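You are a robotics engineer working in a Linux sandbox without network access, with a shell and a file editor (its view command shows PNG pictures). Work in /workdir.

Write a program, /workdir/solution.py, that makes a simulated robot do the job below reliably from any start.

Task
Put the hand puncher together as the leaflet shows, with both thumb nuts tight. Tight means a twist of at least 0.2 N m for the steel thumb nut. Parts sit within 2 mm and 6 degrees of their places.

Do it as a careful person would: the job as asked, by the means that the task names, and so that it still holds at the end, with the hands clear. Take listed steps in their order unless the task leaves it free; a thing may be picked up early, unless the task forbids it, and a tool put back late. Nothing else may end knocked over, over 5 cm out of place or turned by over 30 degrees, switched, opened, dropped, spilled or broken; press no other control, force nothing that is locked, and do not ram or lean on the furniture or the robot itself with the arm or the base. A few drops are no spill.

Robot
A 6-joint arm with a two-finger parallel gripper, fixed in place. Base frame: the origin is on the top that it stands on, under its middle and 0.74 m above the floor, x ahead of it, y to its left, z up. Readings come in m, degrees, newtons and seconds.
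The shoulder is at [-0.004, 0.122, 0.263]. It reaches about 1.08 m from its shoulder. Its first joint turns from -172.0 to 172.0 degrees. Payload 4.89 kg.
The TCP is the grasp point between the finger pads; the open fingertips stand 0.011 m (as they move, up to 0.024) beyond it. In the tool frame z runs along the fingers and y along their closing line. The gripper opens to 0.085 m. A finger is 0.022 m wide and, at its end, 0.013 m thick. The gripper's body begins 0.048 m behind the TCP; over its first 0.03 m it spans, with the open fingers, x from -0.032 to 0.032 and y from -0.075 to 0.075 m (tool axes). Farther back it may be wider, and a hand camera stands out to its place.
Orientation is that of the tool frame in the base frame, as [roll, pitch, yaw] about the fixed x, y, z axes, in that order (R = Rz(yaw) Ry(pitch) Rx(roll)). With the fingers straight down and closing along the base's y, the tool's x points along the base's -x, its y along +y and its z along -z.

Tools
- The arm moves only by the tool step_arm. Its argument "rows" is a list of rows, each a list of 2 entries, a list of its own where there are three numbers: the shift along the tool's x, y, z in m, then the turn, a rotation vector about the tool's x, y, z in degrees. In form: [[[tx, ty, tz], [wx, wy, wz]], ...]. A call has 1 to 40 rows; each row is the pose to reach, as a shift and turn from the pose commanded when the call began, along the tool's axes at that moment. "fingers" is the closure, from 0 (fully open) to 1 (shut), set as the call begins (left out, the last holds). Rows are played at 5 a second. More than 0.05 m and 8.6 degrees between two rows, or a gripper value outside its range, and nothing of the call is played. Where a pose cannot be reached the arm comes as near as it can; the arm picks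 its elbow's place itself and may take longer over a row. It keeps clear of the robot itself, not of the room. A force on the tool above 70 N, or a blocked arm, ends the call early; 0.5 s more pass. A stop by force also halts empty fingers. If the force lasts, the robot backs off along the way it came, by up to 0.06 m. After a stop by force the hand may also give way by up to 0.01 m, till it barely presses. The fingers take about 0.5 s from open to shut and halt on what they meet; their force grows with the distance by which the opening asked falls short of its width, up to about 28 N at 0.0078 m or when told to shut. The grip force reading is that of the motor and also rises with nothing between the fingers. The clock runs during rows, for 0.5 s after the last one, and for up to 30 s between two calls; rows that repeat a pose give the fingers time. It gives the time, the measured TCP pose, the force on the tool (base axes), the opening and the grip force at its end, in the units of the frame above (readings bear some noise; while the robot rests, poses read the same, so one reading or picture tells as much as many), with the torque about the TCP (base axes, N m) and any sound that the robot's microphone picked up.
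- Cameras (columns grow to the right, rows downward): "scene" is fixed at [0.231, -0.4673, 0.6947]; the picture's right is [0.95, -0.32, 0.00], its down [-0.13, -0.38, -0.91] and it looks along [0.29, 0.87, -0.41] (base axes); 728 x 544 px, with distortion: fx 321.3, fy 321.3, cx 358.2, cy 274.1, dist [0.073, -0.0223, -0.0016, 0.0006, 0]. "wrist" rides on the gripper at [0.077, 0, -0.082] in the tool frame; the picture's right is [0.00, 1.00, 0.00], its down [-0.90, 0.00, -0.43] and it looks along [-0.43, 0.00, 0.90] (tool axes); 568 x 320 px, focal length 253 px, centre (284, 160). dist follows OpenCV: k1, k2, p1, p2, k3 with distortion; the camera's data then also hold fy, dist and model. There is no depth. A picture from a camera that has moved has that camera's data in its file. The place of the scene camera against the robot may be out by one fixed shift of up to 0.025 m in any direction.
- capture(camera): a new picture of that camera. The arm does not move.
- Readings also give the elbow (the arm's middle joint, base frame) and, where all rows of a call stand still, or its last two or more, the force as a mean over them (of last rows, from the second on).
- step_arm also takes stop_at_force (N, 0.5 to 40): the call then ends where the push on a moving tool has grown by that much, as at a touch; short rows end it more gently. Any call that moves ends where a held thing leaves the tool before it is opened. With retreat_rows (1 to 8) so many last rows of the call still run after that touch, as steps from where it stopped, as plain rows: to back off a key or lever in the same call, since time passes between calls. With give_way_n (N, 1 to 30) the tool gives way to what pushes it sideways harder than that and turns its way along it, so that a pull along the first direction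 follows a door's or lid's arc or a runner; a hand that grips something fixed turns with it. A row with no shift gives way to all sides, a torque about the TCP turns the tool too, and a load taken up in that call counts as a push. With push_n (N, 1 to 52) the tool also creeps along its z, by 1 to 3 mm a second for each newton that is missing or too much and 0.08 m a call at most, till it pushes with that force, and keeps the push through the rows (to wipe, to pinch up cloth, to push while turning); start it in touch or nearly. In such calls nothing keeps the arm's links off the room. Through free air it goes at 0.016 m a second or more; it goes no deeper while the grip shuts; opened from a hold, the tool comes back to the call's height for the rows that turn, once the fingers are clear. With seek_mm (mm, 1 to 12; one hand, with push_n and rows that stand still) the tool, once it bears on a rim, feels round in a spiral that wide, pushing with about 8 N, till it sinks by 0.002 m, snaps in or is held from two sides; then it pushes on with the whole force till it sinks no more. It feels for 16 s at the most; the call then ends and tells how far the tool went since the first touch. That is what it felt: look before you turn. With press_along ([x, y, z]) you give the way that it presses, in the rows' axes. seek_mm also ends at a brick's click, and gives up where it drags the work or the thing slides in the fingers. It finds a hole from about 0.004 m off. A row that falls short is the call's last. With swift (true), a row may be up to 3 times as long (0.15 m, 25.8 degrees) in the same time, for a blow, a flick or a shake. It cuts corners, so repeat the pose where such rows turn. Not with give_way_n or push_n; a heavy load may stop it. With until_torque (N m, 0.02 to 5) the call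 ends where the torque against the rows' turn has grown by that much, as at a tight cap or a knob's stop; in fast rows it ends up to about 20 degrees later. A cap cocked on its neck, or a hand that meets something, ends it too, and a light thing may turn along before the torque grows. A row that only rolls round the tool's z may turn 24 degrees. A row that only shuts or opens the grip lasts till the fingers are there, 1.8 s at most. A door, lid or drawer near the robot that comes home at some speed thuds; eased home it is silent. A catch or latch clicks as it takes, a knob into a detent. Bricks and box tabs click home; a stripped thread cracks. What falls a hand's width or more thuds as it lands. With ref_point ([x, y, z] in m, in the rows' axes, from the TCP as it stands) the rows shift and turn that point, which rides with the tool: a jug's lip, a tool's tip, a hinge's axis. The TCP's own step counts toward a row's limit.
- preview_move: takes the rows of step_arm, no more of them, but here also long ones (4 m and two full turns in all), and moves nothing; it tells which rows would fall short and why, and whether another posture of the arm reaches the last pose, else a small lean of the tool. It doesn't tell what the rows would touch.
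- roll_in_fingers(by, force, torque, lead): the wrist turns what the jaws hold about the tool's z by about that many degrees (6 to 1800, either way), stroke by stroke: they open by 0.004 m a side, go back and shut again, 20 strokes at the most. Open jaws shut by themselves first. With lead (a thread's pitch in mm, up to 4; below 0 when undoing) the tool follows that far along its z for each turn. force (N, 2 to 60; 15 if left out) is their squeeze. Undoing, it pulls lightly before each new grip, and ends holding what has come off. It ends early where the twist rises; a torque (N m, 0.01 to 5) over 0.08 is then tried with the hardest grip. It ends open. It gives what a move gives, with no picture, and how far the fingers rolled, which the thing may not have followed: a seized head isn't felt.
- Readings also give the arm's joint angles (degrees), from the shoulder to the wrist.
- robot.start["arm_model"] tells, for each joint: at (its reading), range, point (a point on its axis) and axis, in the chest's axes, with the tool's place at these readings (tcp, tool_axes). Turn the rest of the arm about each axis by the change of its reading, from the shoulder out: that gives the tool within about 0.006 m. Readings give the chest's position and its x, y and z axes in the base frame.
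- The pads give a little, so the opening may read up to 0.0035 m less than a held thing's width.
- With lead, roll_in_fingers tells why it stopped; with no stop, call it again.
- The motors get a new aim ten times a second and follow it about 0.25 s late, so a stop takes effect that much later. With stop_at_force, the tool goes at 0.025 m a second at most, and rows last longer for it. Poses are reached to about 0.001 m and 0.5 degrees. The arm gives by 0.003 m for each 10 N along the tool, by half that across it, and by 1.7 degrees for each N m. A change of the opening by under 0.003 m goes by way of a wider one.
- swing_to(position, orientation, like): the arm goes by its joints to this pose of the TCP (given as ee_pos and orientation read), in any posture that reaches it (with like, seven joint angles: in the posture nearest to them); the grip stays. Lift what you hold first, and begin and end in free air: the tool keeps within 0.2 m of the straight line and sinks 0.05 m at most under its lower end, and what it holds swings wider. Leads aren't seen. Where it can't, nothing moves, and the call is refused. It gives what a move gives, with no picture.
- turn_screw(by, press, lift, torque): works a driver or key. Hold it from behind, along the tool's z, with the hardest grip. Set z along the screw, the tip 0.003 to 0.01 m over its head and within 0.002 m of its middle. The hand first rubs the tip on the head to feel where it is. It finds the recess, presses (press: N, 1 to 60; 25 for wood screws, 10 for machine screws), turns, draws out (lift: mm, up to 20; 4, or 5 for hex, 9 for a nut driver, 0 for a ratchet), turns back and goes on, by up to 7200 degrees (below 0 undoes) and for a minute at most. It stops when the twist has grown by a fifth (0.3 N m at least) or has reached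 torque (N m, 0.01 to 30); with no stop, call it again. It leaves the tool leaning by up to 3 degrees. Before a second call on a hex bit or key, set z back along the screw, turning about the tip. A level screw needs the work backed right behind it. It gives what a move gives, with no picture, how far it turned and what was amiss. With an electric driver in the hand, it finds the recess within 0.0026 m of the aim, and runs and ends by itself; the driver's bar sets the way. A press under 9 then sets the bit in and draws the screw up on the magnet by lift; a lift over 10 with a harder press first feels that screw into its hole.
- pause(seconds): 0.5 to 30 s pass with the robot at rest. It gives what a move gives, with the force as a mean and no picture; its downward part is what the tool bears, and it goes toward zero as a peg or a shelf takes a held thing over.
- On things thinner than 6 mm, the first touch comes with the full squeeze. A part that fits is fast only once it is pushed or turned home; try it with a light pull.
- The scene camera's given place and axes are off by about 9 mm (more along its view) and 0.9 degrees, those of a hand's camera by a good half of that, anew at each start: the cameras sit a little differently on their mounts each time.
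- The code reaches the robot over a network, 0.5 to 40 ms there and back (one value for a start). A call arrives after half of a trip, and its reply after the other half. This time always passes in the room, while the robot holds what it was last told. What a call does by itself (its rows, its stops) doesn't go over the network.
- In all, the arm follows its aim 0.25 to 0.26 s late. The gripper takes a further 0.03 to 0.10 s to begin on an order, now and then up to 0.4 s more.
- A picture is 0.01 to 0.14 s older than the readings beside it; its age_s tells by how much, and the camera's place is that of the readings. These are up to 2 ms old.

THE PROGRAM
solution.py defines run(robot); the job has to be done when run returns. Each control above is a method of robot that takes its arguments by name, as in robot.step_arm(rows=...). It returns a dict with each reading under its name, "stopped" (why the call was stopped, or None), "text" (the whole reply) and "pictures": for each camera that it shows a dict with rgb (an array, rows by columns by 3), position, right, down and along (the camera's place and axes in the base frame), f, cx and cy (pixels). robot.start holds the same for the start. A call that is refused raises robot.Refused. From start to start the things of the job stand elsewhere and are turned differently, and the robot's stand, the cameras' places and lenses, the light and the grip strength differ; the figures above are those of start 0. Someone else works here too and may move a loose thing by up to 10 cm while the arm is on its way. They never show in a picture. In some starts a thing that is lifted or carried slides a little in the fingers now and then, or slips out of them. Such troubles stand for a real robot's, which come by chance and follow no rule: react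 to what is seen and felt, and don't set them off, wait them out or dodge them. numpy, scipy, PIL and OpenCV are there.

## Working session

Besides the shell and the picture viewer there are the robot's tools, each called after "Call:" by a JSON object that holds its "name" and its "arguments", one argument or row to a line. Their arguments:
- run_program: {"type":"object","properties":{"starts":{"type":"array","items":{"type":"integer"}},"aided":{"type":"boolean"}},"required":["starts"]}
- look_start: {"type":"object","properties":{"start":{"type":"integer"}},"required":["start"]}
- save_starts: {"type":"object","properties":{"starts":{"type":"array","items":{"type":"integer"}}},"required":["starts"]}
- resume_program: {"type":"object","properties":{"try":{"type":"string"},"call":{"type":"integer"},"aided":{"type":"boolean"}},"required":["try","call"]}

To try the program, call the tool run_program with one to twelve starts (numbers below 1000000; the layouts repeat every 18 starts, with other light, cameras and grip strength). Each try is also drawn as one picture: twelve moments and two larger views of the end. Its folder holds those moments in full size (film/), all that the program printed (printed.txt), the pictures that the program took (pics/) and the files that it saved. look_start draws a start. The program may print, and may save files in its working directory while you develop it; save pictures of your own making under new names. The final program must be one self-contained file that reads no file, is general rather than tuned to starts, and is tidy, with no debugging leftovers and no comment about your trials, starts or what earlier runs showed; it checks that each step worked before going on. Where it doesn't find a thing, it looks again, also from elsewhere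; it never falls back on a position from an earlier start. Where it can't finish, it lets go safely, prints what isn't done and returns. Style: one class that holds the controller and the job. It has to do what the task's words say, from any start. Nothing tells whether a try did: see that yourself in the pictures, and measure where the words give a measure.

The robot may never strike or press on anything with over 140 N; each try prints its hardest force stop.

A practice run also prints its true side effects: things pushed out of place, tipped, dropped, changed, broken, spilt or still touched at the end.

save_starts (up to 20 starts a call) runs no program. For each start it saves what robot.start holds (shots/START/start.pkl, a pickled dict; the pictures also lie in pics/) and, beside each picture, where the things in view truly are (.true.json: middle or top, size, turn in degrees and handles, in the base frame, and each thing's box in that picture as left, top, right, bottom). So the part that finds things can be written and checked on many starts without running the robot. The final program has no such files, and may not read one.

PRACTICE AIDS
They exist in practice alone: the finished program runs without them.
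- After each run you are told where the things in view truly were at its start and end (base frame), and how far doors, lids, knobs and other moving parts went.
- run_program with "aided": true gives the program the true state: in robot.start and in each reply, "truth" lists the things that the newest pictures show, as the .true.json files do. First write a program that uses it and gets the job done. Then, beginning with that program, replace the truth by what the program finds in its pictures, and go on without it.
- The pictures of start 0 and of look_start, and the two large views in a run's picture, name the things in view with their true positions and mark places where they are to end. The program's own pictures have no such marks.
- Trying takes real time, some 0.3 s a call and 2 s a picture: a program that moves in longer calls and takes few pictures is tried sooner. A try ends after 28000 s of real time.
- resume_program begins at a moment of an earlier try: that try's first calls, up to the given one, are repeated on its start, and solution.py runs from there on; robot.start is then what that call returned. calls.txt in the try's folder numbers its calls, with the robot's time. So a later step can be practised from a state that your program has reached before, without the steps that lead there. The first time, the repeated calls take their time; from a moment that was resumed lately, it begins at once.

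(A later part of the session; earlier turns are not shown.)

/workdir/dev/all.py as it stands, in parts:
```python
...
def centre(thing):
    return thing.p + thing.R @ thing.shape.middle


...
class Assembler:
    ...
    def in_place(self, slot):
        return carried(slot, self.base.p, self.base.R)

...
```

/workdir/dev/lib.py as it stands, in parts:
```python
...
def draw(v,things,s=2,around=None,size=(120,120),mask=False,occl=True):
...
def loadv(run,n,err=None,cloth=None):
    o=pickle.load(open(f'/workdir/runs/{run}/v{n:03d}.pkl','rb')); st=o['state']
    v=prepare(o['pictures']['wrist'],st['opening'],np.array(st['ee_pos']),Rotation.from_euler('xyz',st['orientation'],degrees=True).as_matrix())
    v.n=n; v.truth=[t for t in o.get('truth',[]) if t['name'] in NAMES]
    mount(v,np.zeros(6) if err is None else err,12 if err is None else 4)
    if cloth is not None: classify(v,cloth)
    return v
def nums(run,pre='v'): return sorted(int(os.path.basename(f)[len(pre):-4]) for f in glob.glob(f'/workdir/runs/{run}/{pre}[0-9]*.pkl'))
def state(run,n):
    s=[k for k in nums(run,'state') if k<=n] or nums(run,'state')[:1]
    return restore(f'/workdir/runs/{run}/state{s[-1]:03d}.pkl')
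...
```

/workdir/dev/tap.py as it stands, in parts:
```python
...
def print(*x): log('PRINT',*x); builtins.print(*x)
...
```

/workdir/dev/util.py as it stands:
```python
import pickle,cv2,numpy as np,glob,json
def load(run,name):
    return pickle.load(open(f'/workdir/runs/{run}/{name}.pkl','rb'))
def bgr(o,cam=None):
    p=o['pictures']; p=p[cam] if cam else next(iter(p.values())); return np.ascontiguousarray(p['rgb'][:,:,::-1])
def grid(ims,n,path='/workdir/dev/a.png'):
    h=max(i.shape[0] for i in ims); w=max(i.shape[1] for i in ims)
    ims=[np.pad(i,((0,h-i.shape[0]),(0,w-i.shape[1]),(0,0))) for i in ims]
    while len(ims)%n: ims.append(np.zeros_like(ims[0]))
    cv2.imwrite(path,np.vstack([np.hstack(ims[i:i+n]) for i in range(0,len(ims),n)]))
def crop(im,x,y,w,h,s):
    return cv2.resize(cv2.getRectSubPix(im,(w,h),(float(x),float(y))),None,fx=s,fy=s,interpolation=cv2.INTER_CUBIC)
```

```bash
cd /workdir/dev; cat > /tmp/a.py <<'E'
from lib import *
run='047_start179'
for n in nums(run):
    if 44<=n<=145:
        o=pickle.load(open(f'/workdir/runs/{run}/v{n:03d}.pkl','rb'))
        print(n,[(np.round(np.array(t['centre'])*1000,1).tolist(),t['tilt']) for t in o.get('truth',[]) if t['name']=='punch die'])
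ims=[]
a=state(run,66)
for n in nums(run):
    if n in (57,58,59,60,61,62,86,87,88,89,90,130):
        v=loadv(run,n,a.mount_error,a.cloth)
        s=[x for x in a.slots if x.filled][0]
        ims.append(draw(v,[],s=4,around=centre(a.in_place(s)),size=(110,80)))
cv2.imwrite('a.png',np.vstack([np.hstack((ims+[ims[0]*0]*3)[i:i+3]) for i in range(0,len(ims),3)]))
E
PYTHONPATH=. python3 /tmp/a.py
```

```text
Traceback (most recent call last):
  File "/tmp/a.py", line 1, in <module>
    from lib import *
  File "/workdir/dev/lib.py", line 3, in <module>
    from util import *
  File "/workdir/dev/util.py", line 1, in <module>
    import pickle,cv2,numpy as np,glob,json
ModuleNotFoundError: No module named 'cv2'
```

View /workdir/dev/a.png

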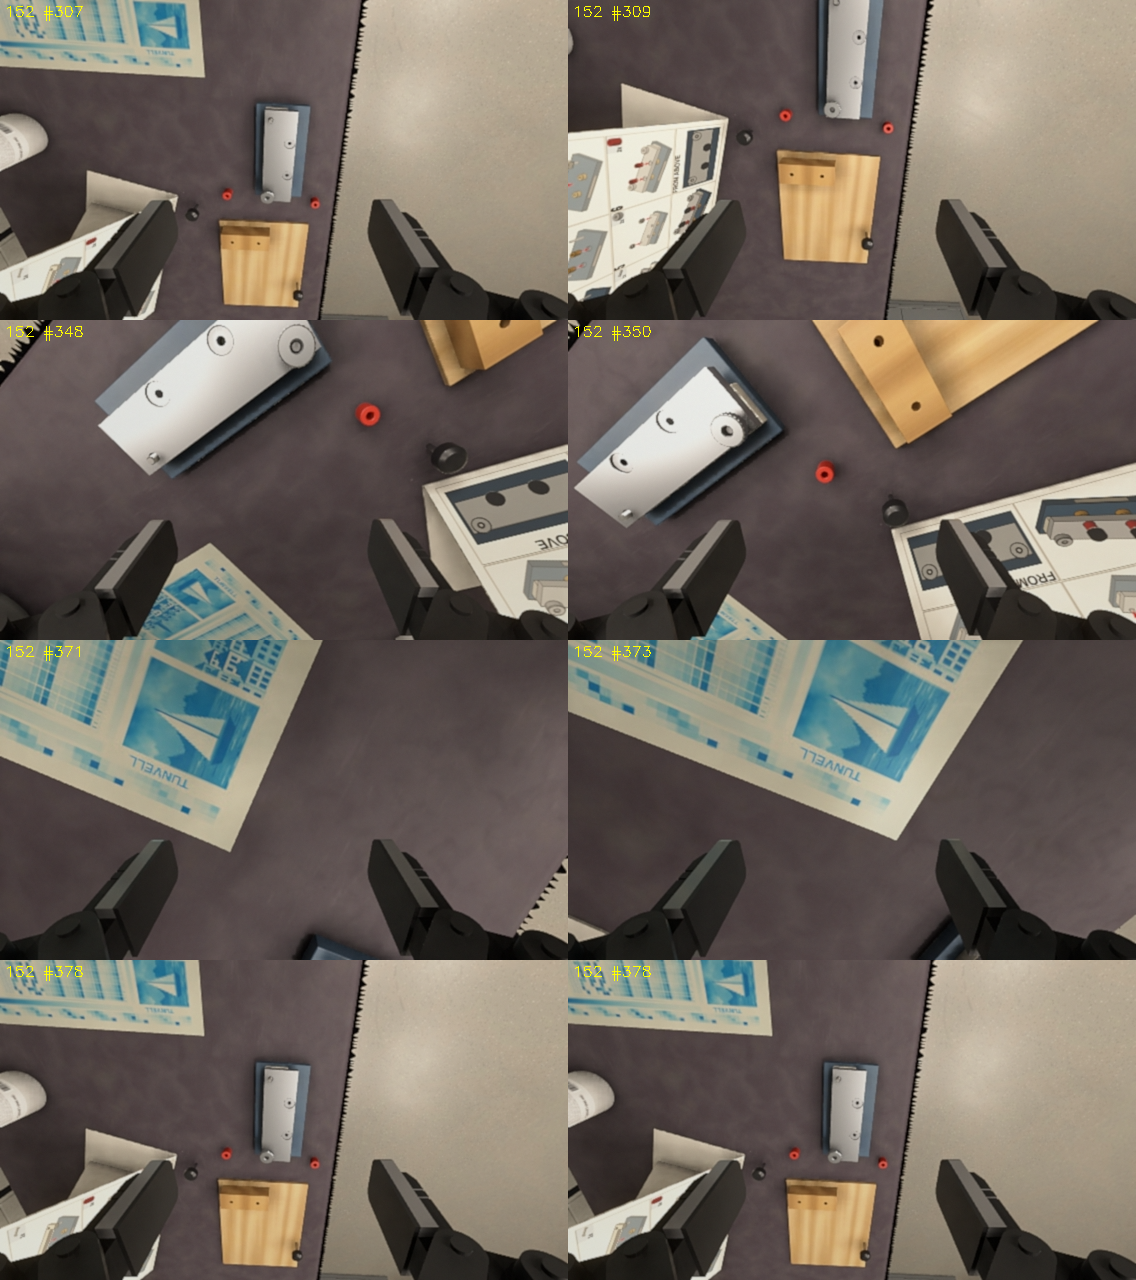

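```bash
cd /workdir/dev; PYTHONPATH=.:$PYTHONPATH python3 /tmp/a.py
```

```text
45 [([900.0, -33.0, 9.0], 0), ([616.0, -68.0, 9.0], 0)]
48 [([900.0, -33.0, 9.0], 0), ([534.0, 96.0, 35.0], 0)]
60 [([900.0, -33.0, 9.0], 0), ([534.0, 96.0, 23.0], 23)]
62 [([900.0, -33.0, 9.0], 0), ([534.0, 96.0, 23.0], 23)]
64 [([900.0, -33.0, 9.0], 0), ([534.0, 96.0, 23.0], 23)]
66 [([900.0, -33.0, 9.0], 0), ([534.0, 96.0, 23.0], 23)]
68 [([900.0, -33.0, 9.0], 0), ([534.0, 96.0, 23.0], 23)]
74 [([900.0, -33.0, 9.0], 0), ([534.0, 96.0, 23.0], 23)]
76 [([899.0, -34.0, 9.0], 0), ([534.0, 96.0, 23.0], 23)]
80 [([490.0, 148.0, 35.0], 0), ([534.0, 96.0, 23.0], 23)]
88 [([491.0, 148.0, 20.0], 0), ([534.0, 96.0, 23.0], 23)]
90 [([491.0, 148.0, 20.0], 0), ([534.0, 96.0, 23.0], 23)]
92 [([491.0, 148.0, 20.0], 0), ([534.0, 96.0, 23.0], 23)]
94 [([491.0, 148.0, 20.0], 0), ([534.0, 96.0, 23.0], 23)]
96 [([491.0, 148.0, 20.0], 0), ([534.0, 96.0, 23.0], 23)]
98 [([491.0, 148.0, 20.0], 0), ([534.0, 96.0, 23.0], 23)]
104 [([491.0, 148.0, 20.0], 0), ([534.0, 96.0, 23.0], 23)]
106 [([491.0, 148.0, 20.0], 0), ([534.0, 96.0, 23.0], 23)]
114 [([491.0, 148.0, 20.0], 0), ([534.0, 96.0, 23.0], 23)]
116 [([491.0, 148.0, 20.0], 0), ([534.0, 96.0, 23.0], 23)]
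118 [([491.0, 148.0, 20.0], 0), ([534.0, 96.0, 23.0], 23)]
120 [([491.0, 148.0, 20.0], 0), ([534.0, 96.0, 23.0], 23)]
125 [([491.0, 148.0, 20.0], 0), ([534.0, 96.0, 23.0], 23)]
127 [([491.0, 148.0, 20.0], 0), ([534.0, 96.0, 23.0], 23)]
130 [([491.0, 148.0, 20.0], 0), ([534.0, 96.0, 23.0], 23)]
139 [([491.0, 148.0, 20.0], 0), ([534.0, 96.0, 23.0], 23)]
141 [([491.0, 148.0, 20.0], 0), ([534.0, 96.0, 23.0], 23)]
143 [([491.0, 148.0, 20.0], 0), ([534.0, 96.0, 23.0], 23)]
145 [([491.0, 148.0, 20.0], 0), ([534.0, 96.0, 23.0], 23)]
```

View /workdir/dev/a.png

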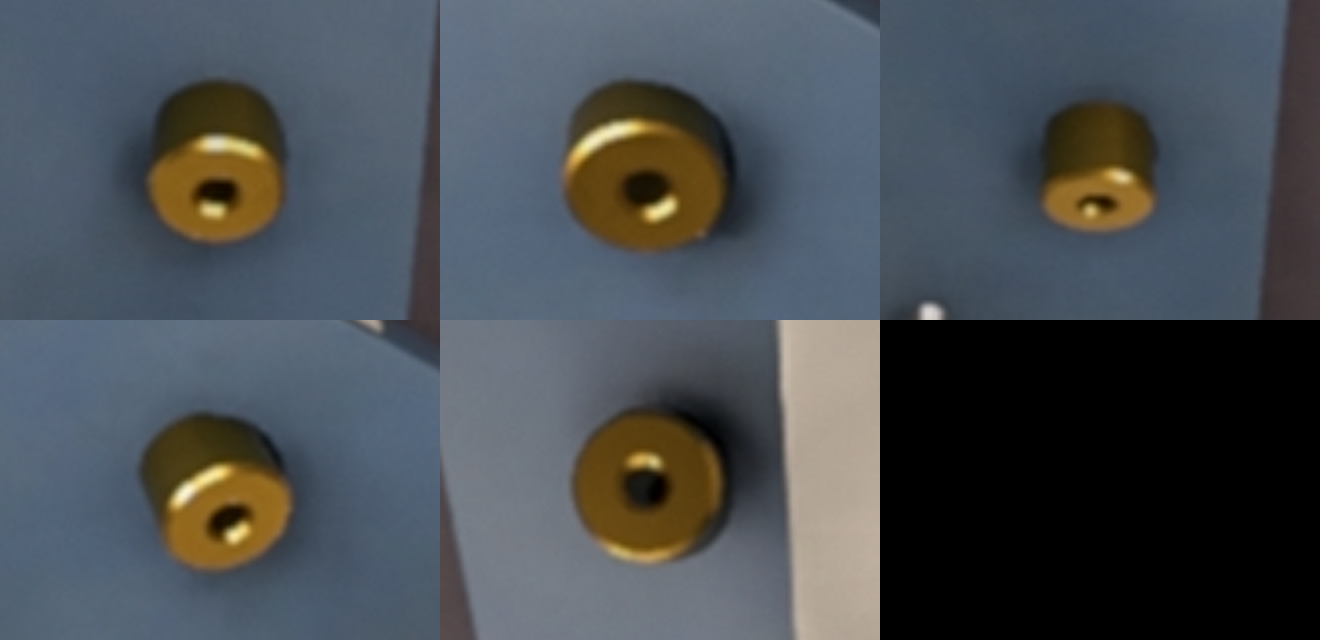

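```bash
cd /workdir/dev; cat > /tmp/a.py <<'E'
from lib import *
run='047_start179'
last=None
for n in nums(run):
    if n>=145:
        o=pickle.load(open(f'/workdir/runs/{run}/v{n:03d}.pkl','rb'))
        x=[(np.round(np.array(t['centre'])*1000,1).tolist(),t['tilt']) for t in o.get('truth',[]) if t['name']=='punch die']
        if x!=last: print(n,x)
        last=x
E
PYTHONPATH=.:$PYTHONPATH python3 /tmp/a.py; sed -n 44,60p ../runs/047_start179/calls.txt | cut -c1-250; grep -h "seated.* die " ../runs/0[234]*/log.txt | awk '{print}' | grep -v " t[0-9]*/[0-2] " | head -20; grep -h "seated.* die " ../runs/0[234]*/log.txt | wc -l
```

```text
145 [([491.0, 148.0, 20.0], 0), ([534.0, 96.0, 23.0], 23)]
171 [([491.0, 148.0, 20.0], 0), ([535.0, 96.0, 20.0], 0)]
201 [([490.0, 148.0, 20.0], 0), ([534.0, 95.0, 20.0], 0)]
230 [([489.0, 148.0, 20.0], 0), ([533.0, 96.0, 20.0], 0)]
247 [([489.0, 148.0, 20.0], 0), ([532.0, 95.0, 20.0], 0)]
264 [([488.0, 148.0, 20.0], 0), ([532.0, 95.0, 20.0], 0)]
44 102.7 s step_arm
45 102.7 s capture
46 109.4 s step_arm
47 110.3 s step_arm
48 110.3 s capture
49 111.9 s step_arm
50 113.4 s step_arm
51 116.1 s step_arm
52 125.3 s step_arm
53 126.5 s step_arm
54 130.6 s step_arm
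55 131.7 s step_arm
56 132.8 s step_arm
57 134.8 s step_arm
58 136.1 s step_arm
59 137.7 s step_arm
60 137.7 s capture
305
```

```bash
cd /workdir; cat src/10_geometry.py src/30_vision.py
```

```text
"""Assembles the hand puncher: dies, stop strip, guide bar, thumb nuts, springs, pins.

Everything is found with the wrist camera, by colour first and then by fitting edge models
of the parts to its pictures. Grasps and paths are checked against those models.
Lengths are in metres and angles in degrees, unless a name or comment says otherwise.
"""
from collections import Counter
from functools import lru_cache, partial
from itertools import product
from types import SimpleNamespace as Record

import cv2
import numpy as np
from scipy import ndimage
from scipy.linalg import block_diag
from scipy.spatial import ConvexHull, KDTree
from scipy.spatial.transform import Rotation

MM = 0.001
UP = np.array([0.0, 0.0, 1.0])
FLAT = np.array([1.0, 1.0, 0.0])


# ---------------------------------------------------------------- geometry

def norm(v):
    return np.sqrt(np.square(v).sum(-1))


def unit(v):
    v = np.asarray(v, float)
    return v / np.maximum(norm(v), 1e-12)[..., None]


def turn(axis, degrees):
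    return Rotation.from_rotvec(unit(axis) * degrees, degrees=True).as_matrix()


def turn_vector(R):
    return Rotation.from_matrix(R).as_rotvec(degrees=True)


def angle(a, b):
    return np.degrees(np.arccos(np.clip(unit(a) @ unit(b), -1, 1)))


def heading(v):
    return np.degrees(np.arctan2(v[1], v[0]))


def wrap(degrees):
    return (degrees + 180) % 360 - 180


def along(degrees):
    return np.array([np.cos(np.radians(degrees)), np.sin(np.radians(degrees)), 0.0])


def tip_over(a, b):
    """The shortest rotation that takes direction a to direction b."""
    axis = np.cross(a, b)
    return turn(axis if norm(axis) > 1e-9 else np.cross(a, [0.6, 0.8, 0.1]), angle(a, b))


def grid(*axes):
    return np.stack(np.meshgrid(*axes, indexing="ij"), -1).reshape(-1, len(axes))


def spread(low, high, step):
    return np.linspace(low, high, int(np.ceil((high - low) / step - 1e-9)) + 1)


def circle(x, y, z, radius, count):
    """Points and tangents of a level circle."""
    t = (np.arange(count) + 0.5) * 2 * np.pi / count
    out = np.column_stack([np.cos(t), np.sin(t), 0 * t])
    return np.array([x, y, z]) + radius * out, np.cross(UP, out)


def segment(a, b, step):
    """Points and tangents of a straight edge."""
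    a, b = np.array(a, float), np.array(b, float)
    count = max(2, int(round(norm(b - a) / step)))
    t = (np.arange(count)[:, None] + 0.5) / count
    return a + (b - a) * t, np.tile(unit(b - a), (count, 1))


def rectangle(x0, x1, y0, y1):
    return [(x0, y0), (x1, y0), (x1, y1), (x0, y1)]


def raised(corners, z):
    return [(x, y, z) for x, y in corners]


def box_corners(box):
    return grid(box[0:2], box[2:4], box[4:6])


def box_skin(box, step):
    points = grid(*(spread(box[k], box[k + 1], step) for k in (0, 2, 4)))
    return points[(np.isclose(points, box[0::2]) | np.isclose(points, box[1::2])).any(1)]


def drum_rims(drum):
    x, y, radius, *ends = drum
    return np.vstack([circle(x, y, z, radius, 16)[0] for z in ends])


# ---------------------------------------------------------------- models of the things

def shape(colour, boxes=(), drums=(), wedges=(), outlines=(), holes=(), step=8):
    """A model from sizes in mm; its origin is the middle of its underside.

    boxes: (x0, x1, y0, y1, z0, z1); drums: (x, y, radius, z0, z1); holes: (x, y, z, radius);
    wedges and outlines are lists of corners.
    """
    edges = [segment(a, b, step) for corners in outlines for a, b in zip(corners, corners[1:] + corners[:1])]
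    edges += [circle(x, y, z, r, 12 if r < 6 else 20) for x, y, z, r in holes]
    edges += [circle(x, y, z, r, 8 if r < 5 else 24) for x, y, r, z0, z1 in drums if z1 - z0 > 8 for z in (z0, z1)]
    boxes, drums = np.reshape(boxes, (-1, 6)) * MM, np.reshape(drums, (-1, 5)) * MM
    solids = [box_corners(box) for box in boxes] + [np.array(wedge) * MM for wedge in wedges]
    rims = [drum_rims(drum) for drum in drums]
    skin = np.vstack(solids + rims + [box_skin(box, step * MM) for box in boxes])
    return Record(colour=colour, drums=drums, skin=skin, round=not solids,
                  hulls=[np.linspace(solid[:, None], solid, 9).reshape(-1, 3) for solid in solids] + rims,
                  faces=[np.unique(ConvexHull(solid).equations.round(7), axis=0) for solid in solids],
                  points=np.vstack([e[0] for e in edges]) * MM, tangents=np.vstack([e[1] for e in edges]),
                  middle=(skin.min(0) + skin.max(0)) / 2, size=np.ptp(skin, axis=0))


STRIP_OUTLINE = [(-95, 20.6), (-95, -20.6), (-73, -20.6), (-73, -1.5),
                 (73, -1.5), (73, -20.6), (95, -20.6), (95, 20.6)]
LEAFLET_FACE = [(-210, -96, 1), (210, -96, 1), (210, 57, 265), (-210, 57, 265)]
SHAPES = {
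    "base": shape("blue", boxes=[(-100, 100, -50, 50, 0, 17.8)], drums=[(x, 22, 3.8, 17.8, 53.8) for x in (-78, 78)],
                  outlines=[raised(rectangle(-99.9, 99.9, -49.9, 49.9), 17.6)],
                  holes=[(x, -15, 17.6, 11.4) for x in (-34, 34)]),
    "strip": shape("white", boxes=[(-95, 95, -1.5, 20.6, 0, 13),
                                   (-95, -73, -20.6, 20.6, 0, 13), (73, 95, -20.6, 20.6, 0, 13)],
                   outlines=[raised(STRIP_OUTLINE, z) for z in (0, 13)],
                   holes=[(x, 9.5, 13, 4.2) for x in (-78, 78)], step=6),
    "bar": shape("steel", boxes=[(-95, 95, -29.1, 29.1, 0, 14)],
                 outlines=[raised(rectangle(-95, 95, -29.1, 29.1), z) for z in (0, 14)],
                 holes=[(x, 18.4, 14, 4.2) for x in (-78, 78)] + [(x, -18.6, 14, 9.9) for x in (-34, 34)], step=7),
    "die": shape("brass", drums=[(0, 0, 10.85, 0.8, 16.2)], holes=[(0, 0, z, 3.9) for z in (0, 17)]),
    "nut": shape("steel", drums=[(0, 0, 13.05, 3.2, 14.7), (0, 0, 6.5, 0, 3.2)],
                 holes=[(0, 0, 0, 6.5), (0, 0, 0, 4.4), (0, 0, 15, 4.4)]),
    "spring": shape("red", drums=[(0, 0, 9.25, 0.6, 19.4)], holes=[(0, 0, z, 3.6) for z in (0, 20)]),
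    "pin": shape("black", drums=[(0, 0, 13.6, 31.5, 44), (0, 0, 8.8, 44, 48.6), (0, 0, 2.85, 0, 31.5)],
                 holes=[(0, 0, 48.6, 8.8)]),
    "board": shape("wood", boxes=[(-150, 150, -105, 105, 0, 9), (93, 137, -15, 95, 9, 41)],
                   outlines=[raised(rectangle(-150, 150, -105, 105), 8.8), raised(rectangle(93, 137, -15, 95), 41)],
                   holes=[(115, y, 41, 3.7) for y in (10, 70)], step=10),
    "leaflet": shape("white", wedges=[LEAFLET_FACE + [(-210, 97, 0), (210, 97, 0)]], outlines=[LEAFLET_FACE], step=20),
    "clutter": shape(None, boxes=[(190, 420, 50, 350, 0, 245)],
                     outlines=[raised(rectangle(190, 420, 50, 350), 0)], step=80),
}
REVERSIBLE = ("die", "strip", "spring")


def body(kind, R, p):
    """A thing: the model of a kind, with its axes R and its origin at p."""
    return Record(kind=kind, shape=SHAPES[kind], R=np.array(R, float), p=np.array(p, float))


def centred(kind, R, centre):
    return body(kind, R, centre - R @ SHAPES[kind].middle)


def carried(thing, p, R):
    """A thing given in a frame, as it stands when that frame is at p with the axes R."""
    return body(thing.kind, R @ thing.R, p + R @ thing.p)


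def relative(thing, p, R):
    """A thing as given in the frame that is at p with the axes R."""
    return body(thing.kind, R.T @ thing.R, (thing.p - p) @ R)


def members(thing, riders):
    """A thing together with the parts that ride on it, which are given in its frame."""
    return [thing] + [carried(rider, thing.p, thing.R) for rider in riders]


def without(things, *left_out):
    return [thing for thing in things if not any(thing is other for other in left_out)]


def centre(thing):
    return thing.p + thing.R @ thing.shape.middle


def skin(thing):
    return thing.shape.skin @ thing.R.T + thing.p


def tilt(thing):
    return angle(thing.R[:, 2], UP)


def distance(points, thing):
    """How far the points lie outside a thing; never more than in truth."""
    local = (points - thing.p) @ thing.R
    gaps = [(local @ faces[:, :3].T + faces[:, 3]).max(-1) for faces in thing.shape.faces]
    for x, y, radius, z0, z1 in thing.shape.drums:
        height = local[..., 2]
        gaps.append(np.maximum(norm(local[..., :2] - [x, y]) - radius, np.maximum(z0 - height, height - z1)))
    return np.min(gaps, axis=0)


def ground(point, things):
    """The height of the highest surface over a point of the table."""
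    column = point * FLAT + np.arange(0, 80, 0.5)[:, None] * MM * UP
    return max([0.0] + [column[distance(column, thing) < 0.2 * MM, 2].max(initial=0) for thing in things])


def edges(thing, eye):
    """Points and tangents of the edges of a thing, with its round sides as seen from the eye."""
    points, tangents = [thing.shape.points], [thing.shape.tangents]
    local = (eye - thing.p) @ thing.R
    for x, y, radius, z0, z1 in thing.shape.drums:
        to_eye = (local - [x, y, 0]) * FLAT
        if norm(to_eye) > 1.5 * radius and z1 - z0 > 8 * MM:
            ahead, out = radius / norm(to_eye), unit(to_eye)
            aside = np.sqrt(1 - ahead ** 2) * np.array([-out[1], out[0], 0])
            for side in (-1, 1):
                foot = [x, y, 0] + radius * (ahead * out + side * aside)
                line = segment(foot + z0 * UP, foot + z1 * UP, 3 * MM)
                points.append(line[0])
                tangents.append(line[1])
    return np.vstack(points) @ thing.R.T + thing.p, np.vstack(tangents) @ thing.R.T


def hidden(points, eye, things, shrink=0.25 * MM):
    """Which points have one of the things between them and the eye."""
    out = np.zeros(len(points), bool)
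    sight = unit(points - eye)
    for thing in things:
        offset = centre(thing) - eye
        if not (offset @ offset - (sight @ offset) ** 2 < thing.shape.size @ thing.shape.size / 4).any():
            continue
        start = (points - thing.p) @ thing.R
        ray = (eye - thing.p) @ thing.R - start + 1e-12
        for faces in thing.shape.faces:
            rate = ray @ faces[:, :3].T
            t = -(start @ faces[:, :3].T + faces[:, 3] + shrink) / rate
            out |= np.where(rate < 0, t, 0).max(1) < np.where(rate > 0, t, 1).min(1)
        for x, y, radius, z0, z1 in thing.shape.drums:
            offset = start[:, :2] - [x, y]
            t0, t1 = (z0 + shrink - start[:, 2]) / ray[:, 2], (z1 - shrink - start[:, 2]) / ray[:, 2]
            low, high = np.maximum(np.minimum(t0, t1), 0), np.minimum(np.maximum(t0, t1), 1)
            nearest = np.clip(-(offset * ray[:, :2]).sum(1) / (ray[:, :2] ** 2).sum(1), low, high)
            out |= (low < high) & (norm(offset + nearest[:, None] * ray[:, :2]) < radius - shrink)
    return out

# ---------------------------------------------------------------- pictures

def edge_tensor(image):
    gx, gy = (np.atleast_3d(cv2.Scharr(image, cv2.CV_32F, *order, scale=1 / 32)) for order in ((1, 0), (0, 1)))
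    return np.dstack([(gx * gx).sum(2), (gx * gy).sum(2), (gy * gy).sum(2)])


def prepare(shot, opening, tool_p, tool_R):
    """A wrist picture with its edges, the camera's data and the state of the hand."""
    logs = np.log(cv2.GaussianBlur(shot["rgb"].astype(np.float32), (0, 0), 0.6) + 20)
    axes = Rotation.from_matrix(np.column_stack([shot["right"], shot["down"], shot["along"]])).as_matrix()
    return Record(rgb=shot["rgb"], tensor=edge_tensor(logs), given_p=np.array(shot["position"], float), given_R=axes,
                  f=shot["f"], middle=np.array([shot["cx"], shot["cy"]]) - 0.5,
                  opening=opening, tool_p=tool_p, tool_R=tool_R)


def mount(view, error, margin=4):
    """Corrects the camera's place by its mounting error (shift, turn) and masks the fingers."""
    view.p = view.given_p + view.given_R @ error[:3]
    view.R = view.given_R @ Rotation.from_rotvec(error[3:]).as_matrix()
    if margin:
        taken = np.zeros(view.rgb.shape[:2], np.uint8)
        for box in finger_boxes(view.opening):
            box[4] = max(box[4], -0.072)
            corners = project(view, box_corners(box) @ view.tool_R.T + view.tool_p)
            cv2.fillConvexPoly(taken, cv2.convexHull(np.int32(np.round(corners))), 1)
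        view.free = 1 - cv2.dilate(taken, np.ones((2 * margin + 1,) * 2, np.uint8))
        view.free[:2] = view.free[-2:] = view.free[:, :2] = view.free[:, -2:] = 0


def project(view, points):
    local = (points - view.p) @ view.R
    return local[..., :2] / np.maximum(local[..., 2:], 1e-3) * view.f + view.middle


def sample(image, pixels, how=cv2.INTER_LINEAR):
    pixels = np.asarray(pixels, np.float32)
    count = pixels.size // 2
    rows = np.zeros((count // 256 + 1, 256, 2), np.float32)
    rows.reshape(-1, 2)[:count] = pixels.reshape(-1, 2).clip(-1e4, 1e4)
    values = cv2.remap(image, rows, None, how).reshape(-1, *image.shape[2:])
    return values[:count].reshape(pixels.shape[:-1] + image.shape[2:])


def in_sight(view, points, things=()):
    """Which points show in a view, neither behind the fingers nor behind the things."""
    free = sample(view.free, project(view, points), cv2.INTER_NEAREST) > 0
    return free & ~hidden(points, view.p, things)


def seen_edges(view, thing, others):
    """The visible edge points of a thing with their pixels and the edges' normals in the picture."""
    points, tangents = edges(thing, view.p)
    keep = in_sight(view, points, [thing]) & ~hidden(points, view.p, others, -0.5 * MM)
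    points, tangents = points[keep], tangents[keep]
    pixels = project(view, points)
    way = unit(project(view, points + 1e-4 * tangents) - pixels)
    return points, pixels, np.column_stack([-way[:, 1], way[:, 0]])


def contrast(view, pixels, normals, how=cv2.INTER_LINEAR):
    """The colour gradient along the normals, less the one across them."""
    J = sample(view.tensor, pixels, how)
    nx, ny = normals[..., 0], normals[..., 1]
    through = J[..., 0] * nx * nx + 2 * J[..., 1] * nx * ny + J[..., 2] * ny * ny
    return np.sqrt(np.maximum(3 * through - 2 * (J[..., 0] + J[..., 2]), 0))


def strength(contrasts):
    return contrasts ** 2 / (contrasts ** 2 + 0.04 ** 2)


def match_edges(view, thing, others, reach):
    """For each visible edge point: the picture's edge nearby, as an offset in pixels with a weight,
    and the pixels by which the point moves across the edge for each metre in space."""
    points, pixels, normals = seen_edges(view, thing, others)
    steps = spread(-2 * reach - 1, 2 * reach + 1, 0.5)
    profile = contrast(view, pixels[:, None] + normals[:, None] * steps[:, None], normals[:, None], cv2.INTER_CUBIC)
    before, here, after = profile[:, :-2], profile[:, 1:-1], profile[:, 2:]
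    peaks = (here > before) & (here >= after)
    worth = peaks * np.sqrt(here) * strength(here) * np.exp(-0.5 * (steps[1:-1] / reach) ** 2)
    best = np.arange(len(points)), worth.argmax(1)
    before, here, after = before[best], here[best], after[best]
    shift = np.clip(0.5 * (after - before) / np.maximum(2 * here - before - after, 1e-9), -0.5, 0.5)
    offsets = steps[1:-1][best[1]] + shift * (steps[1] - steps[0])
    local = (points - view.p) @ view.R
    rates = np.column_stack([normals, -(normals * local[:, :2]).sum(1) / local[:, 2]]) * view.f / local[:, 2:]
    weights = (worth[best] > 0) * strength(here) / (1 + (2 * offsets / reach) ** 2)
    return points, offsets, weights, rates @ view.R.T


def moved(thing, shift, spin):
    return centred(thing.kind, Rotation.from_rotvec(spin).as_matrix() @ thing.R, centre(thing) + shift)


def stiffness(shift, spin, axes=np.eye(3)):
    """Weights that tie a fit to its first guess, from the doubts (mm, degrees) along the given axes."""
    out = np.zeros((6, 6))
    out[:3, :3] = axes @ np.diag((np.ones(3) * shift * MM) ** -2.0) @ axes.T
    out[3:, 3:] = axes @ np.diag(np.radians(np.ones(3) * spin) ** -2.0) @ axes.T
    return out


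RESTING = stiffness([20, 20, 0.03], [0.03, 0.03, 20])
LOOSE = stiffness(6, 10)


def departure(thing, guess):
    return np.r_[centre(thing) - centre(guess), np.radians(turn_vector(thing.R @ guess.R.T))]


def fit(thing, views, others, ties, reaches=(4, 3, 2, 1.5, 1.2, 1, 1), riders=()):
    """Moves a model, and any that ride on it, until their edges lie on those in the pictures."""
    guess = thing
    for reach in reaches:
        normal, pull = ties.copy(), -ties @ departure(thing, guess)
        group = members(thing, riders)
        for view, member in product(views, group):
            points, offsets, weights, rates = match_edges(view, member, others + without(group, member), reach)
            jacobian = np.hstack([rates, np.cross(points - centre(thing), rates)])
            normal += jacobian.T * weights @ jacobian
            pull += jacobian.T * weights @ offsets
        step = np.linalg.solve(normal, pull)
        thing = moved(thing, step[:3], step[3:])
    return thing


def support(group, views, others, unseen=0.0):
    """From 0 to 1: the share of the things' visible edges that the pictures show; near `unseen` if few are visible."""
    shown, count = 10 * unseen, 10
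    for view, member in product(views, group):
        _, pixels, normals = seen_edges(view, member, others + without(group, member))
        near = pixels[:, None] + normals[:, None] * np.array([[-0.5], [0], [0.5]])
        shown += strength(contrast(view, near, normals[:, None]).max(1)).sum()
        count += len(pixels)
    return shown / count


def calibrate(base, views, error, reaches):
    """Fits the base and the camera's mounting error together, to views from all round."""
    guess, ties = base, block_diag(RESTING, stiffness([4, 4, 10], 1))
    for reach in reaches:
        normal, pull = ties.copy(), -ties @ np.r_[departure(base, guess), error]
        for view in views:
            mount(view, error, margin=0)
            points, offsets, weights, rates = match_edges(view, base, [], reach)
            jacobian = np.hstack([rates, np.cross(points - centre(base), rates),
                                  -rates @ view.R, -np.cross(points - view.p, rates) @ view.R])
            normal += jacobian.T * weights @ jacobian
            pull += jacobian.T * weights @ offsets
        step = np.linalg.solve(normal, pull)
        base, error = moved(base, step[:3], step[3:6]), error + step[6:]
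    return base, error
```

```bash
cd /workdir; cat src/35_finding.py
```

```text
# ---------------------------------------------------------------- finding things by colour

CONVINCING, CERTAIN = 0.4, 0.52
RANDOM = np.random.default_rng(0)


def ramp(x, zero, one):
    return np.clip((x - zero) / (one - zero), 0, 1)


def tones(view):
    """Warmth, magenta and lightness of each pixel, in hundredths of a natural logarithm."""
    red, green, blue = np.moveaxis(100 * np.log(cv2.GaussianBlur(view.rgb.astype(np.float32), (0, 0), 1.0) + 8), 2, 0)
    return np.dstack([red - blue, (red + blue) / 2 - green, green])


def cloth_tone(views):
    """The tones of the table cloth: the largest dark surface in views from high up."""
    pixels = np.vstack([tones(view)[view.free > 0][::7] for view in views])
    rough = np.median(pixels[pixels[:, 2] < np.percentile(pixels[:, 2], 35)], 0)
    return np.median(pixels[(abs(pixels - rough) < [6, 4, 40]).all(1)], 0)


def classify(view, cloth):
    """Notes how well each pixel agrees with each material."""
    warm, magenta, light = np.moveaxis(tones(view) - np.float32(cloth), 2, 0)
    overexposed = ramp(cv2.blur(view.rgb, (3, 3)).min(2).astype(np.float32), 205, 228)
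    warm *= 1 - overexposed
    bare = ramp(abs(warm), 14, 8) * ramp(magenta, -5, -2.5) * ramp(light, 55, 35) * ramp(light, -70, -50)
    plain = ramp(warm, -16, -8) * ramp(warm, 28, 18) * (1 - bare)
    brass = np.maximum(ramp(magenta, -19, -26) * ramp(warm, 25, 45), ramp(warm, 80, 100) * ramp(magenta, 0, -10))
    view.colour = {"cloth": bare,
                   "red": ramp(magenta, 8, 18) * ramp(warm, 30, 60),
                   "wood": ramp(warm, 18, 28) * ramp(magenta, 0, -5) * (1 - brass),
                   "brass": np.maximum(brass, 0.6 * ramp(light, 110, 135) * ramp(warm, 45, 30)),
                   "blue": ramp(warm, -4, -14) * ramp(warm, -75, -60) * ramp(magenta, -2, -5) * ramp(light, 95, 75),
                   "white": plain * ramp(light, 60, 85),
                   "steel": plain * (0.4 + 0.6 * ramp(light, -35, -5)),
                   "black": plain * (0.4 + 0.6 * ramp(light, 25, -5))}


def outline(view, points):
    """The pixels inside the convex outline of some points."""
    mask = np.zeros(view.free.shape, np.uint8)
    ahead = points[(points - view.p) @ view.R[:, 2] > 0.015]
    if len(ahead) > 2:
        cv2.fillConvexPoly(mask, cv2.convexHull(np.int32(np.round(8 * project(view, ahead)))), 1, shift=3)
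    return mask


def silhouette(view, thing, first=0):
    """The pixels that a thing covers, counting its solids from the given one on."""
    return np.max([outline(view, hull @ thing.R.T + thing.p) for hull in thing.shape.hulls[first:]], axis=0)


def grown(mask, pixels):
    return cv2.dilate(mask, cv2.getStructuringElement(cv2.MORPH_ELLIPSE, (2 * int(round(pixels)) + 1,) * 2))


def bridged(mask, pixels):
    """A mask with its narrow gaps closed."""
    return 1 - grown(1 - grown(mask, pixels), pixels)


def map_table(views, parts=()):
    """The cells of the table top that are bare cloth once the parts are gone, their rim and their convex hull."""
    xs, ys = np.arange(-0.1, 1.4, 0.005), np.arange(-1.2, 1.0, 0.005)
    cells = grid(xs, ys, [0.0]).reshape(len(xs), len(ys), 3)
    seen = [sample(cv2.blur(view.colour["cloth"], (3, 3)) * view.free, project(view, cells)) > 0.8 for view in views]
    patches = ndimage.label(ndimage.binary_opening(np.any(seen, axis=0), iterations=2))[0]
    bare = patches == 1 + np.bincount(patches.ravel())[1:].argmax()
    hull = ConvexHull(cells[bare][:, :2]).equations
    for part in parts:
        bare |= (distance(cells + centre(part)[2] * UP, part) < 0.02) & within(hull, cells)
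    rim = bare & ~ndimage.binary_erosion(bare)
    return Record(cells=cells[bare], rim=cells[rim], to_rim=KDTree(cells[rim]).query, hull=hull)


def within(hull, points):
    return np.all([points[..., :2] @ side[:2] + side[2] < 0 for side in hull], axis=0)


def marks(view, flats):
    """Three masks: the faces of some flat things, their own edges, and patches where other edges betray something."""
    faces = np.max([silhouette(view, flat) for flat in flats], axis=0)
    own, scale = np.zeros_like(faces), view.f / min(norm(centre(flat) - view.p) for flat in flats)
    for flat in flats:
        for pixel in np.int32(np.round(seen_edges(view, flat, without(flats, flat))[1])):
            cv2.circle(own, pixel.tolist(), int(0.004 * scale + 1), 1, -1)
    own = bridged(own, 0.007 * scale)
    strange = faces * (1 - own) * (view.tensor[..., 0] + view.tensor[..., 2] > 0.075 ** 2)
    faces = grown(faces, 2)
    return faces, own * faces, bridged(strange, 0.007 * scale)


def clues(kind, views, table, known):
    """For each view: how well its pixels suit the kind, and which of them may show it at all.

    Known things of a like colour are left out; but on the strip and the bar, a nut or pin shows by its edges.
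    The drawings on the leaflet count as paper.
    """
    colour, plain = SHAPES[kind].colour, {"white", "steel", "black"}
    flats = [thing for thing in known if thing.kind in ("strip", "bar") and kind in ("nut", "pin")]
    out = []
    for view in views:
        usable, suits = view.free * (outline(view, table.rim) if table else 1), view.colour[colour]
        for thing in without(known, *flats):
            alike = thing.shape.colour == colour or {thing.shape.colour, colour} <= plain
            if thing.kind == "leaflet" or alike:
                usable = usable * (1 - grown(silhouette(view, thing), 5 if thing.kind == "leaflet" else 2))
            elif thing.kind == "base" and colour in plain:
                usable = usable * (1 - grown(silhouette(view, thing, first=1), 2))
        if kind == "leaflet":
            suits = bridged(np.uint8(suits > 0.5), 10)
        if flats:
            faces, own, patches = marks(view, flats)
            usable, suits = usable * (1 - own), np.where(faces, patches * ramp(suits, 0.4, 0.8), suits)
        out.append(Record(view=view, usable=np.float32(usable), suits=np.float32(suits * usable)))
    return out


def colour_shares(thing, clue_list):
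    """The share of a thing's colour within its outline, and in a ring round it."""
    totals = np.zeros((2, 2))
    for clue in clue_list:
        view = clue.view
        inner = silhouette(view, thing)
        ring = grown(inner, max(2, 0.003 * view.f / norm(view.p - centre(thing)))) - inner
        for row, mask in enumerate((inner, ring)):
            totals[row] += clue.suits[mask > 0].sum(), clue.usable[mask > 0].sum()
    return totals[:, 0] / (totals[:, 1] + [40, 20])


def agreement(thing, clue_list, others):
    """From 0 to 1: how well the colours and edges in the pictures bear out a thing's pose."""
    inner, ring = colour_shares(thing, clue_list)
    return 0.5 * (inner - ring) + 0.5 * support([thing], [clue.view for clue in clue_list], others)


@lru_cache(maxsize=None)
def stencil(kind):
    """Points in and round the broad face of a large thing, weighted +1 inside and against that outside."""
    model = body(kind, np.eye(3), np.zeros(3))
    count = np.arange(233)
    shares = np.column_stack([(count + 0.5) / 233, (count * 144 + 0.5) % 233 / 233])
    if kind == "leaflet":
        corner, end, _, top = np.array(LEAFLET_FACE) * MM
        points = corner + (shares * 1.2 - 0.1) @ [end - corner, top - corner]
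    else:
        span = model.shape.size[:2] + 2 * min(0.3 * model.shape.size[1], 0.03)
        points = np.column_stack([(shares - 0.5) * span, np.full(233, 0.007)])
    inside = distance(points, model) < 0.5 * MM
    return points, np.where(inside, 1 / inside.sum(), -0.7 / (~inside).sum())


def search_large(kind, clue_list, places, tilting, fronting):
    """The pose that best covers the kind's colour, by a random search that narrows round the best tries."""
    points, weights = stencil(kind)
    maps = [cv2.blur(clue.suits - 0.4 * clue.usable, (3, 3)) for clue in clue_list]

    def votes(spots):
        return sum(sample(image, project(clue.view, spots)) for clue, image in zip(clue_list, maps))

    def axes(poses):
        return Rotation.from_euler("xyz", poses[:, 3:], degrees=True).as_matrix()

    to_places = KDTree(places).query
    likely = places[votes(places + points[weights > 0].mean(0) * UP + 0.005 * UP * tilting) > 0]
    if not len(likely):
        return None
    poses = np.zeros((4000, 6))
    poses[:, :3] = likely[RANDOM.integers(len(likely), size=len(poses))] + 0.007 * UP * tilting
    poses[:, 5] = RANDOM.uniform(0, 360, len(poses))
    length = SHAPES[kind].size[0]
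    doubt = np.array([0.08 * length, 0.08 * length, 0.006 * tilting, 5 * tilting, 3 * tilting, 8])
    for scale, keep in ((1, 60), (0.7, 20), (0.5, 10), (0.35, 6), (0.25, 4), (0.15, 1)):
        worth = votes(points @ axes(poses).transpose(0, 2, 1) + poses[:, None, :3]) @ weights
        worth -= 10 * (to_places(poses[:, :3])[0] > 0.025)
        if fronting:
            worth -= 10 * ((unit(poses[:, :3] - fronting.p) * axes(poses)[:, :, 1]).sum(1) < 0.7)
        best = poses[np.argsort(-worth)[:keep]]
        copies = np.repeat(best, 900 // keep, 0)
        poses = np.vstack([best, copies + scale * doubt * RANDOM.normal(size=copies.shape)])
    return body(kind, axes(best)[0], best[0, :3])


def best_of(things, count):
    return sorted(things, key=lambda thing: -thing.score)[:count]


def find_large(kind, views, table, known, places, fronting=None, last_seen=()):
    """The base, board, leaflet, strip or bar, with its `score`; None if its colour is nowhere.

    It is sought at the given places and where it was last seen, with its front toward the thing `fronting`.
    """
    clue_list = clues(kind, views, table, known)
    tilting = kind in ("strip", "bar")
    rough = search_large(kind, clue_list, places, tilting, fronting)
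    if not rough:
        return None

    def tried(guess, ties, price):
        thing = fit(guess, views, known, ties, (12, 9, 6, 4, 3, 2, 1.5, 1, 1)[2 * tilting:])
        thing.score, thing.terms = agreement(thing, clue_list, known) - price, (ties, price)
        return thing

    found = [tried(thing, RESTING, 0) for thing in last_seen if thing.kind == kind]
    for yaw in (0,) if fronting else (0, 180):
        R = rough.R @ turn(UP, yaw)
        guess = body(kind, R, rough.p + (rough.R - R) @ rough.shape.hulls[0].mean(0))
        level = turn(UP, heading(guess.R[:, 0]))
        floors = {ground(guess.p + aside * guess.R[:, 1], known) for aside in (-0.01, 0, 0.01)} if tilting else {0}
        found += [tried(body(kind, level, guess.p * FLAT + floor * UP), RESTING, 0) for floor in floors]
        if tilting:
            found.append(tried(guess, stiffness(6, [3, 8, 8], guess.R), 0.02))
    for thing in best_of(found, 2) if tilting and best_of(found, 1)[0].score < 0.75 else []:
        for way in range(0, 360, 90):
            found.append(tried(moved(thing, 0.008 * thing.R @ along(way), np.zeros(3)), *thing.terms))
    return best_of(found, 1)[0]


def bulk(kind):
    """The middle and the radius of a round part's thickest drum."""
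    _, _, radius, z0, z1 = SHAPES[kind].drums[0]
    return (z0 + z1) / 2 * UP, radius


def thickest(part):
    return part.p + part.R @ bulk(part.kind)[0]


def blob_votes(kind, clue_list, spots):
    """How much the pictures look like a lone patch of the part's colour and size at each spot."""
    total, weight = 0, 0.6
    for clue in clue_list:
        view = clue.view
        radius = bulk(kind)[1] * view.f / norm(view.p - spots.mean(0)).clip(0.08, max(view.p[2] * 1.15, 0.1))
        both = np.dstack([clue.suits, clue.usable])
        inner, outer = (cv2.GaussianBlur(both, (0, 0), k * radius) for k in (0.55, 1.5))
        patch = inner[..., 0] / (inner[..., 1] + 0.05) - outer[..., 0] / (outer[..., 1] + 0.05)
        votes = sample(np.dstack([patch * inner[..., 1], inner[..., 1]]), project(view, spots))
        total, weight = total + votes[:, 0], weight + votes[:, 1]
    return total / weight


def stances(kind, floors, uneven, height):
    """The ways a round part may stand, lie or (a pin) hang in a hole, as (axes, height of its bulk, ties, price)."""
    middle, radius = bulk(kind)
    around = range(0, 180 if kind in REVERSIBLE else 360, 30)
    for floor in floors:
        yield np.eye(3), floor + middle[2], RESTING, 0
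        if kind not in REVERSIBLE:
            yield turn([1, 0, 0], 180), floor + SHAPES[kind].size[2] - middle[2], RESTING, 0.01
        if kind == "pin" and floor > 0.03:
            yield np.eye(3), floor + middle[2] - 0.03, stiffness([20, 20, 1], [0.03, 0.03, 20]), 0
    for floor in floors:
        for way in around:
            yield turn(along(way), 90), floor + radius, stiffness([20, 20, 0.5], [3, 3, 20]), 0.02
    if uneven:
        for slant, way in [(0, 0)] + [(slant, way) for slant in (25, 50, 70) for way in range(0, 360, 30)]:
            yield turn(along(way), slant), height, LOOSE, 0.03


def at_rest(part, things):
    """Whether a round part neither floats nor is sunk in something."""
    points = skin(part)
    gap = min([points[:, 2].min()] + [distance(points, thing).min() for thing in things])
    return gap < 0.005 and all(distance(thickest(part), thing) > 0.003 for thing in things)


def find_round(kind, clue_list, known, near, reach, enough=1.0):
    """The best-fitting pose of a round part within reach of a point, with its `score`."""
    middle, radius = bulk(kind)
    spots = near * FLAT + grid(spread(-reach, reach, MM), spread(-reach, reach, MM), np.arange(6, 70, 2) * MM)
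    votes = blob_votes(kind, clue_list, spots)
    peak = spots[votes.argmax()]
    floors = sorted({ground(point, known) for point in [peak, *circle(*peak, radius * 0.4, 4)[0]]})
    uneven = len({ground(point, known) for point in [peak, *circle(*peak, radius + 0.004, 12)[0]]}) > 1
    views = [clue.view for clue in clue_list]

    def tried(R, spot, ties, price):
        thing = fit(body(kind, R, spot - R @ middle), views, known, ties, (3, 2, 1.5, 1, 1))
        thing.score = agreement(thing, clue_list, known) - price - 0.2 * (not at_rest(thing, known))
        thing.terms, thing.views = (ties, price), views
        return thing

    found = []
    for R, height, ties, price in stances(kind, floors, uneven, peak[2]):
        spot = spots[np.argmax(votes - 1e3 * abs(spots[:, 2] - height))] * FLAT + height * UP
        found.append(tried(R, spot, ties, price))
        if found[-1].score > enough:
            return found[-1]
    for count in (4, 2, 1, 1):
        for thing, way in product(best_of(found, count), range(20 * count, 20 * count + 360, 60)):
            found.append(tried(thing.R, thickest(thing) + 0.003 * along(way), *thing.terms))
            if thing.terms[0] is LOOSE:
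                found.append(tried(turn(thing.R @ along(way), 14) @ thing.R, thickest(thing), *thing.terms))
    return best_of(found, 1)[0]


def wrong_way_up(nut, views):
    """Whether a nut's upper face shows the ring of its collar where the model has it plain, or the other way round."""
    plain = nut.R[2, 2] > 0
    ring = circle(0, 0, 14 * MM if plain else MM, 7.5 * MM, 24)[0] @ nut.R.T + nut.p
    edginess = np.median([sample(view.tensor, project(view, ring))[:, ::2].sum(1) for view in views])
    return abs(nut.R[2, 2]) > 0.7 and (edginess > 0.055 ** 2) == plain


def presence(part, views, others):
    """From 0 to 1: how well the views show a part, or the worst stretch of a long one; high if it is out of sight."""
    matches = [match_edges(view, part, others, 3) for view in views]
    points, weights = (np.concatenate([match[k] for match in matches]) for k in (0, 2))
    stretches = np.int32(np.round((points - part.p) @ part.R[:, 0] / 0.038)) + 3
    return ((np.bincount(stretches, weights, 1) + 6) / (np.bincount(stretches, minlength=1) + 6)).min()


def find_small(wanted, views, table, known):
    """The loose round parts in the views, at most as many of each kind as wanted."""
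    low, high = table.rim.min(0), table.rim.max(0)
    spots = grid(np.arange(low[0], high[0], 0.005), np.arange(low[1], high[1], 0.005), [0.0])
    spots = spots[within(table.hull, spots) & (norm(spots) > 0.25)]
    spots = (spots + np.arange(8, 70, 7)[:, None, None] * MM * UP).reshape(-1, 3)
    candidates = []
    for kind, count in wanted.items():
        clue_list = clues(kind, views, table, known)
        votes = blob_votes(kind, clue_list, spots)
        for _ in range(count + 7):
            peak = spots[votes.argmax()]
            if votes.max() < 0.12:
                break
            votes[norm((spots - peak) * FLAT) < 0.02] = 0
            seeing = [clue for clue in clue_list if sample(clue.usable, project(clue.view, peak[None]))[0] > 0.5]
            seeing.sort(key=lambda clue: norm(clue.view.p - peak))
            if seeing:
                candidates.append(find_round(kind, seeing[:4], known, peak, 0.008, enough=0.7))
    found = []
    for thing in best_of(candidates, len(candidates)):
        if thing.score > CONVINCING and sum(other.kind == thing.kind for other in found) < wanted[thing.kind]:
            unexplained = colour_shares(thing, clues(thing.kind, thing.views, table, known + found))[0]
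            if unexplained > 0.3:
                found.append(thing)
    return found
```

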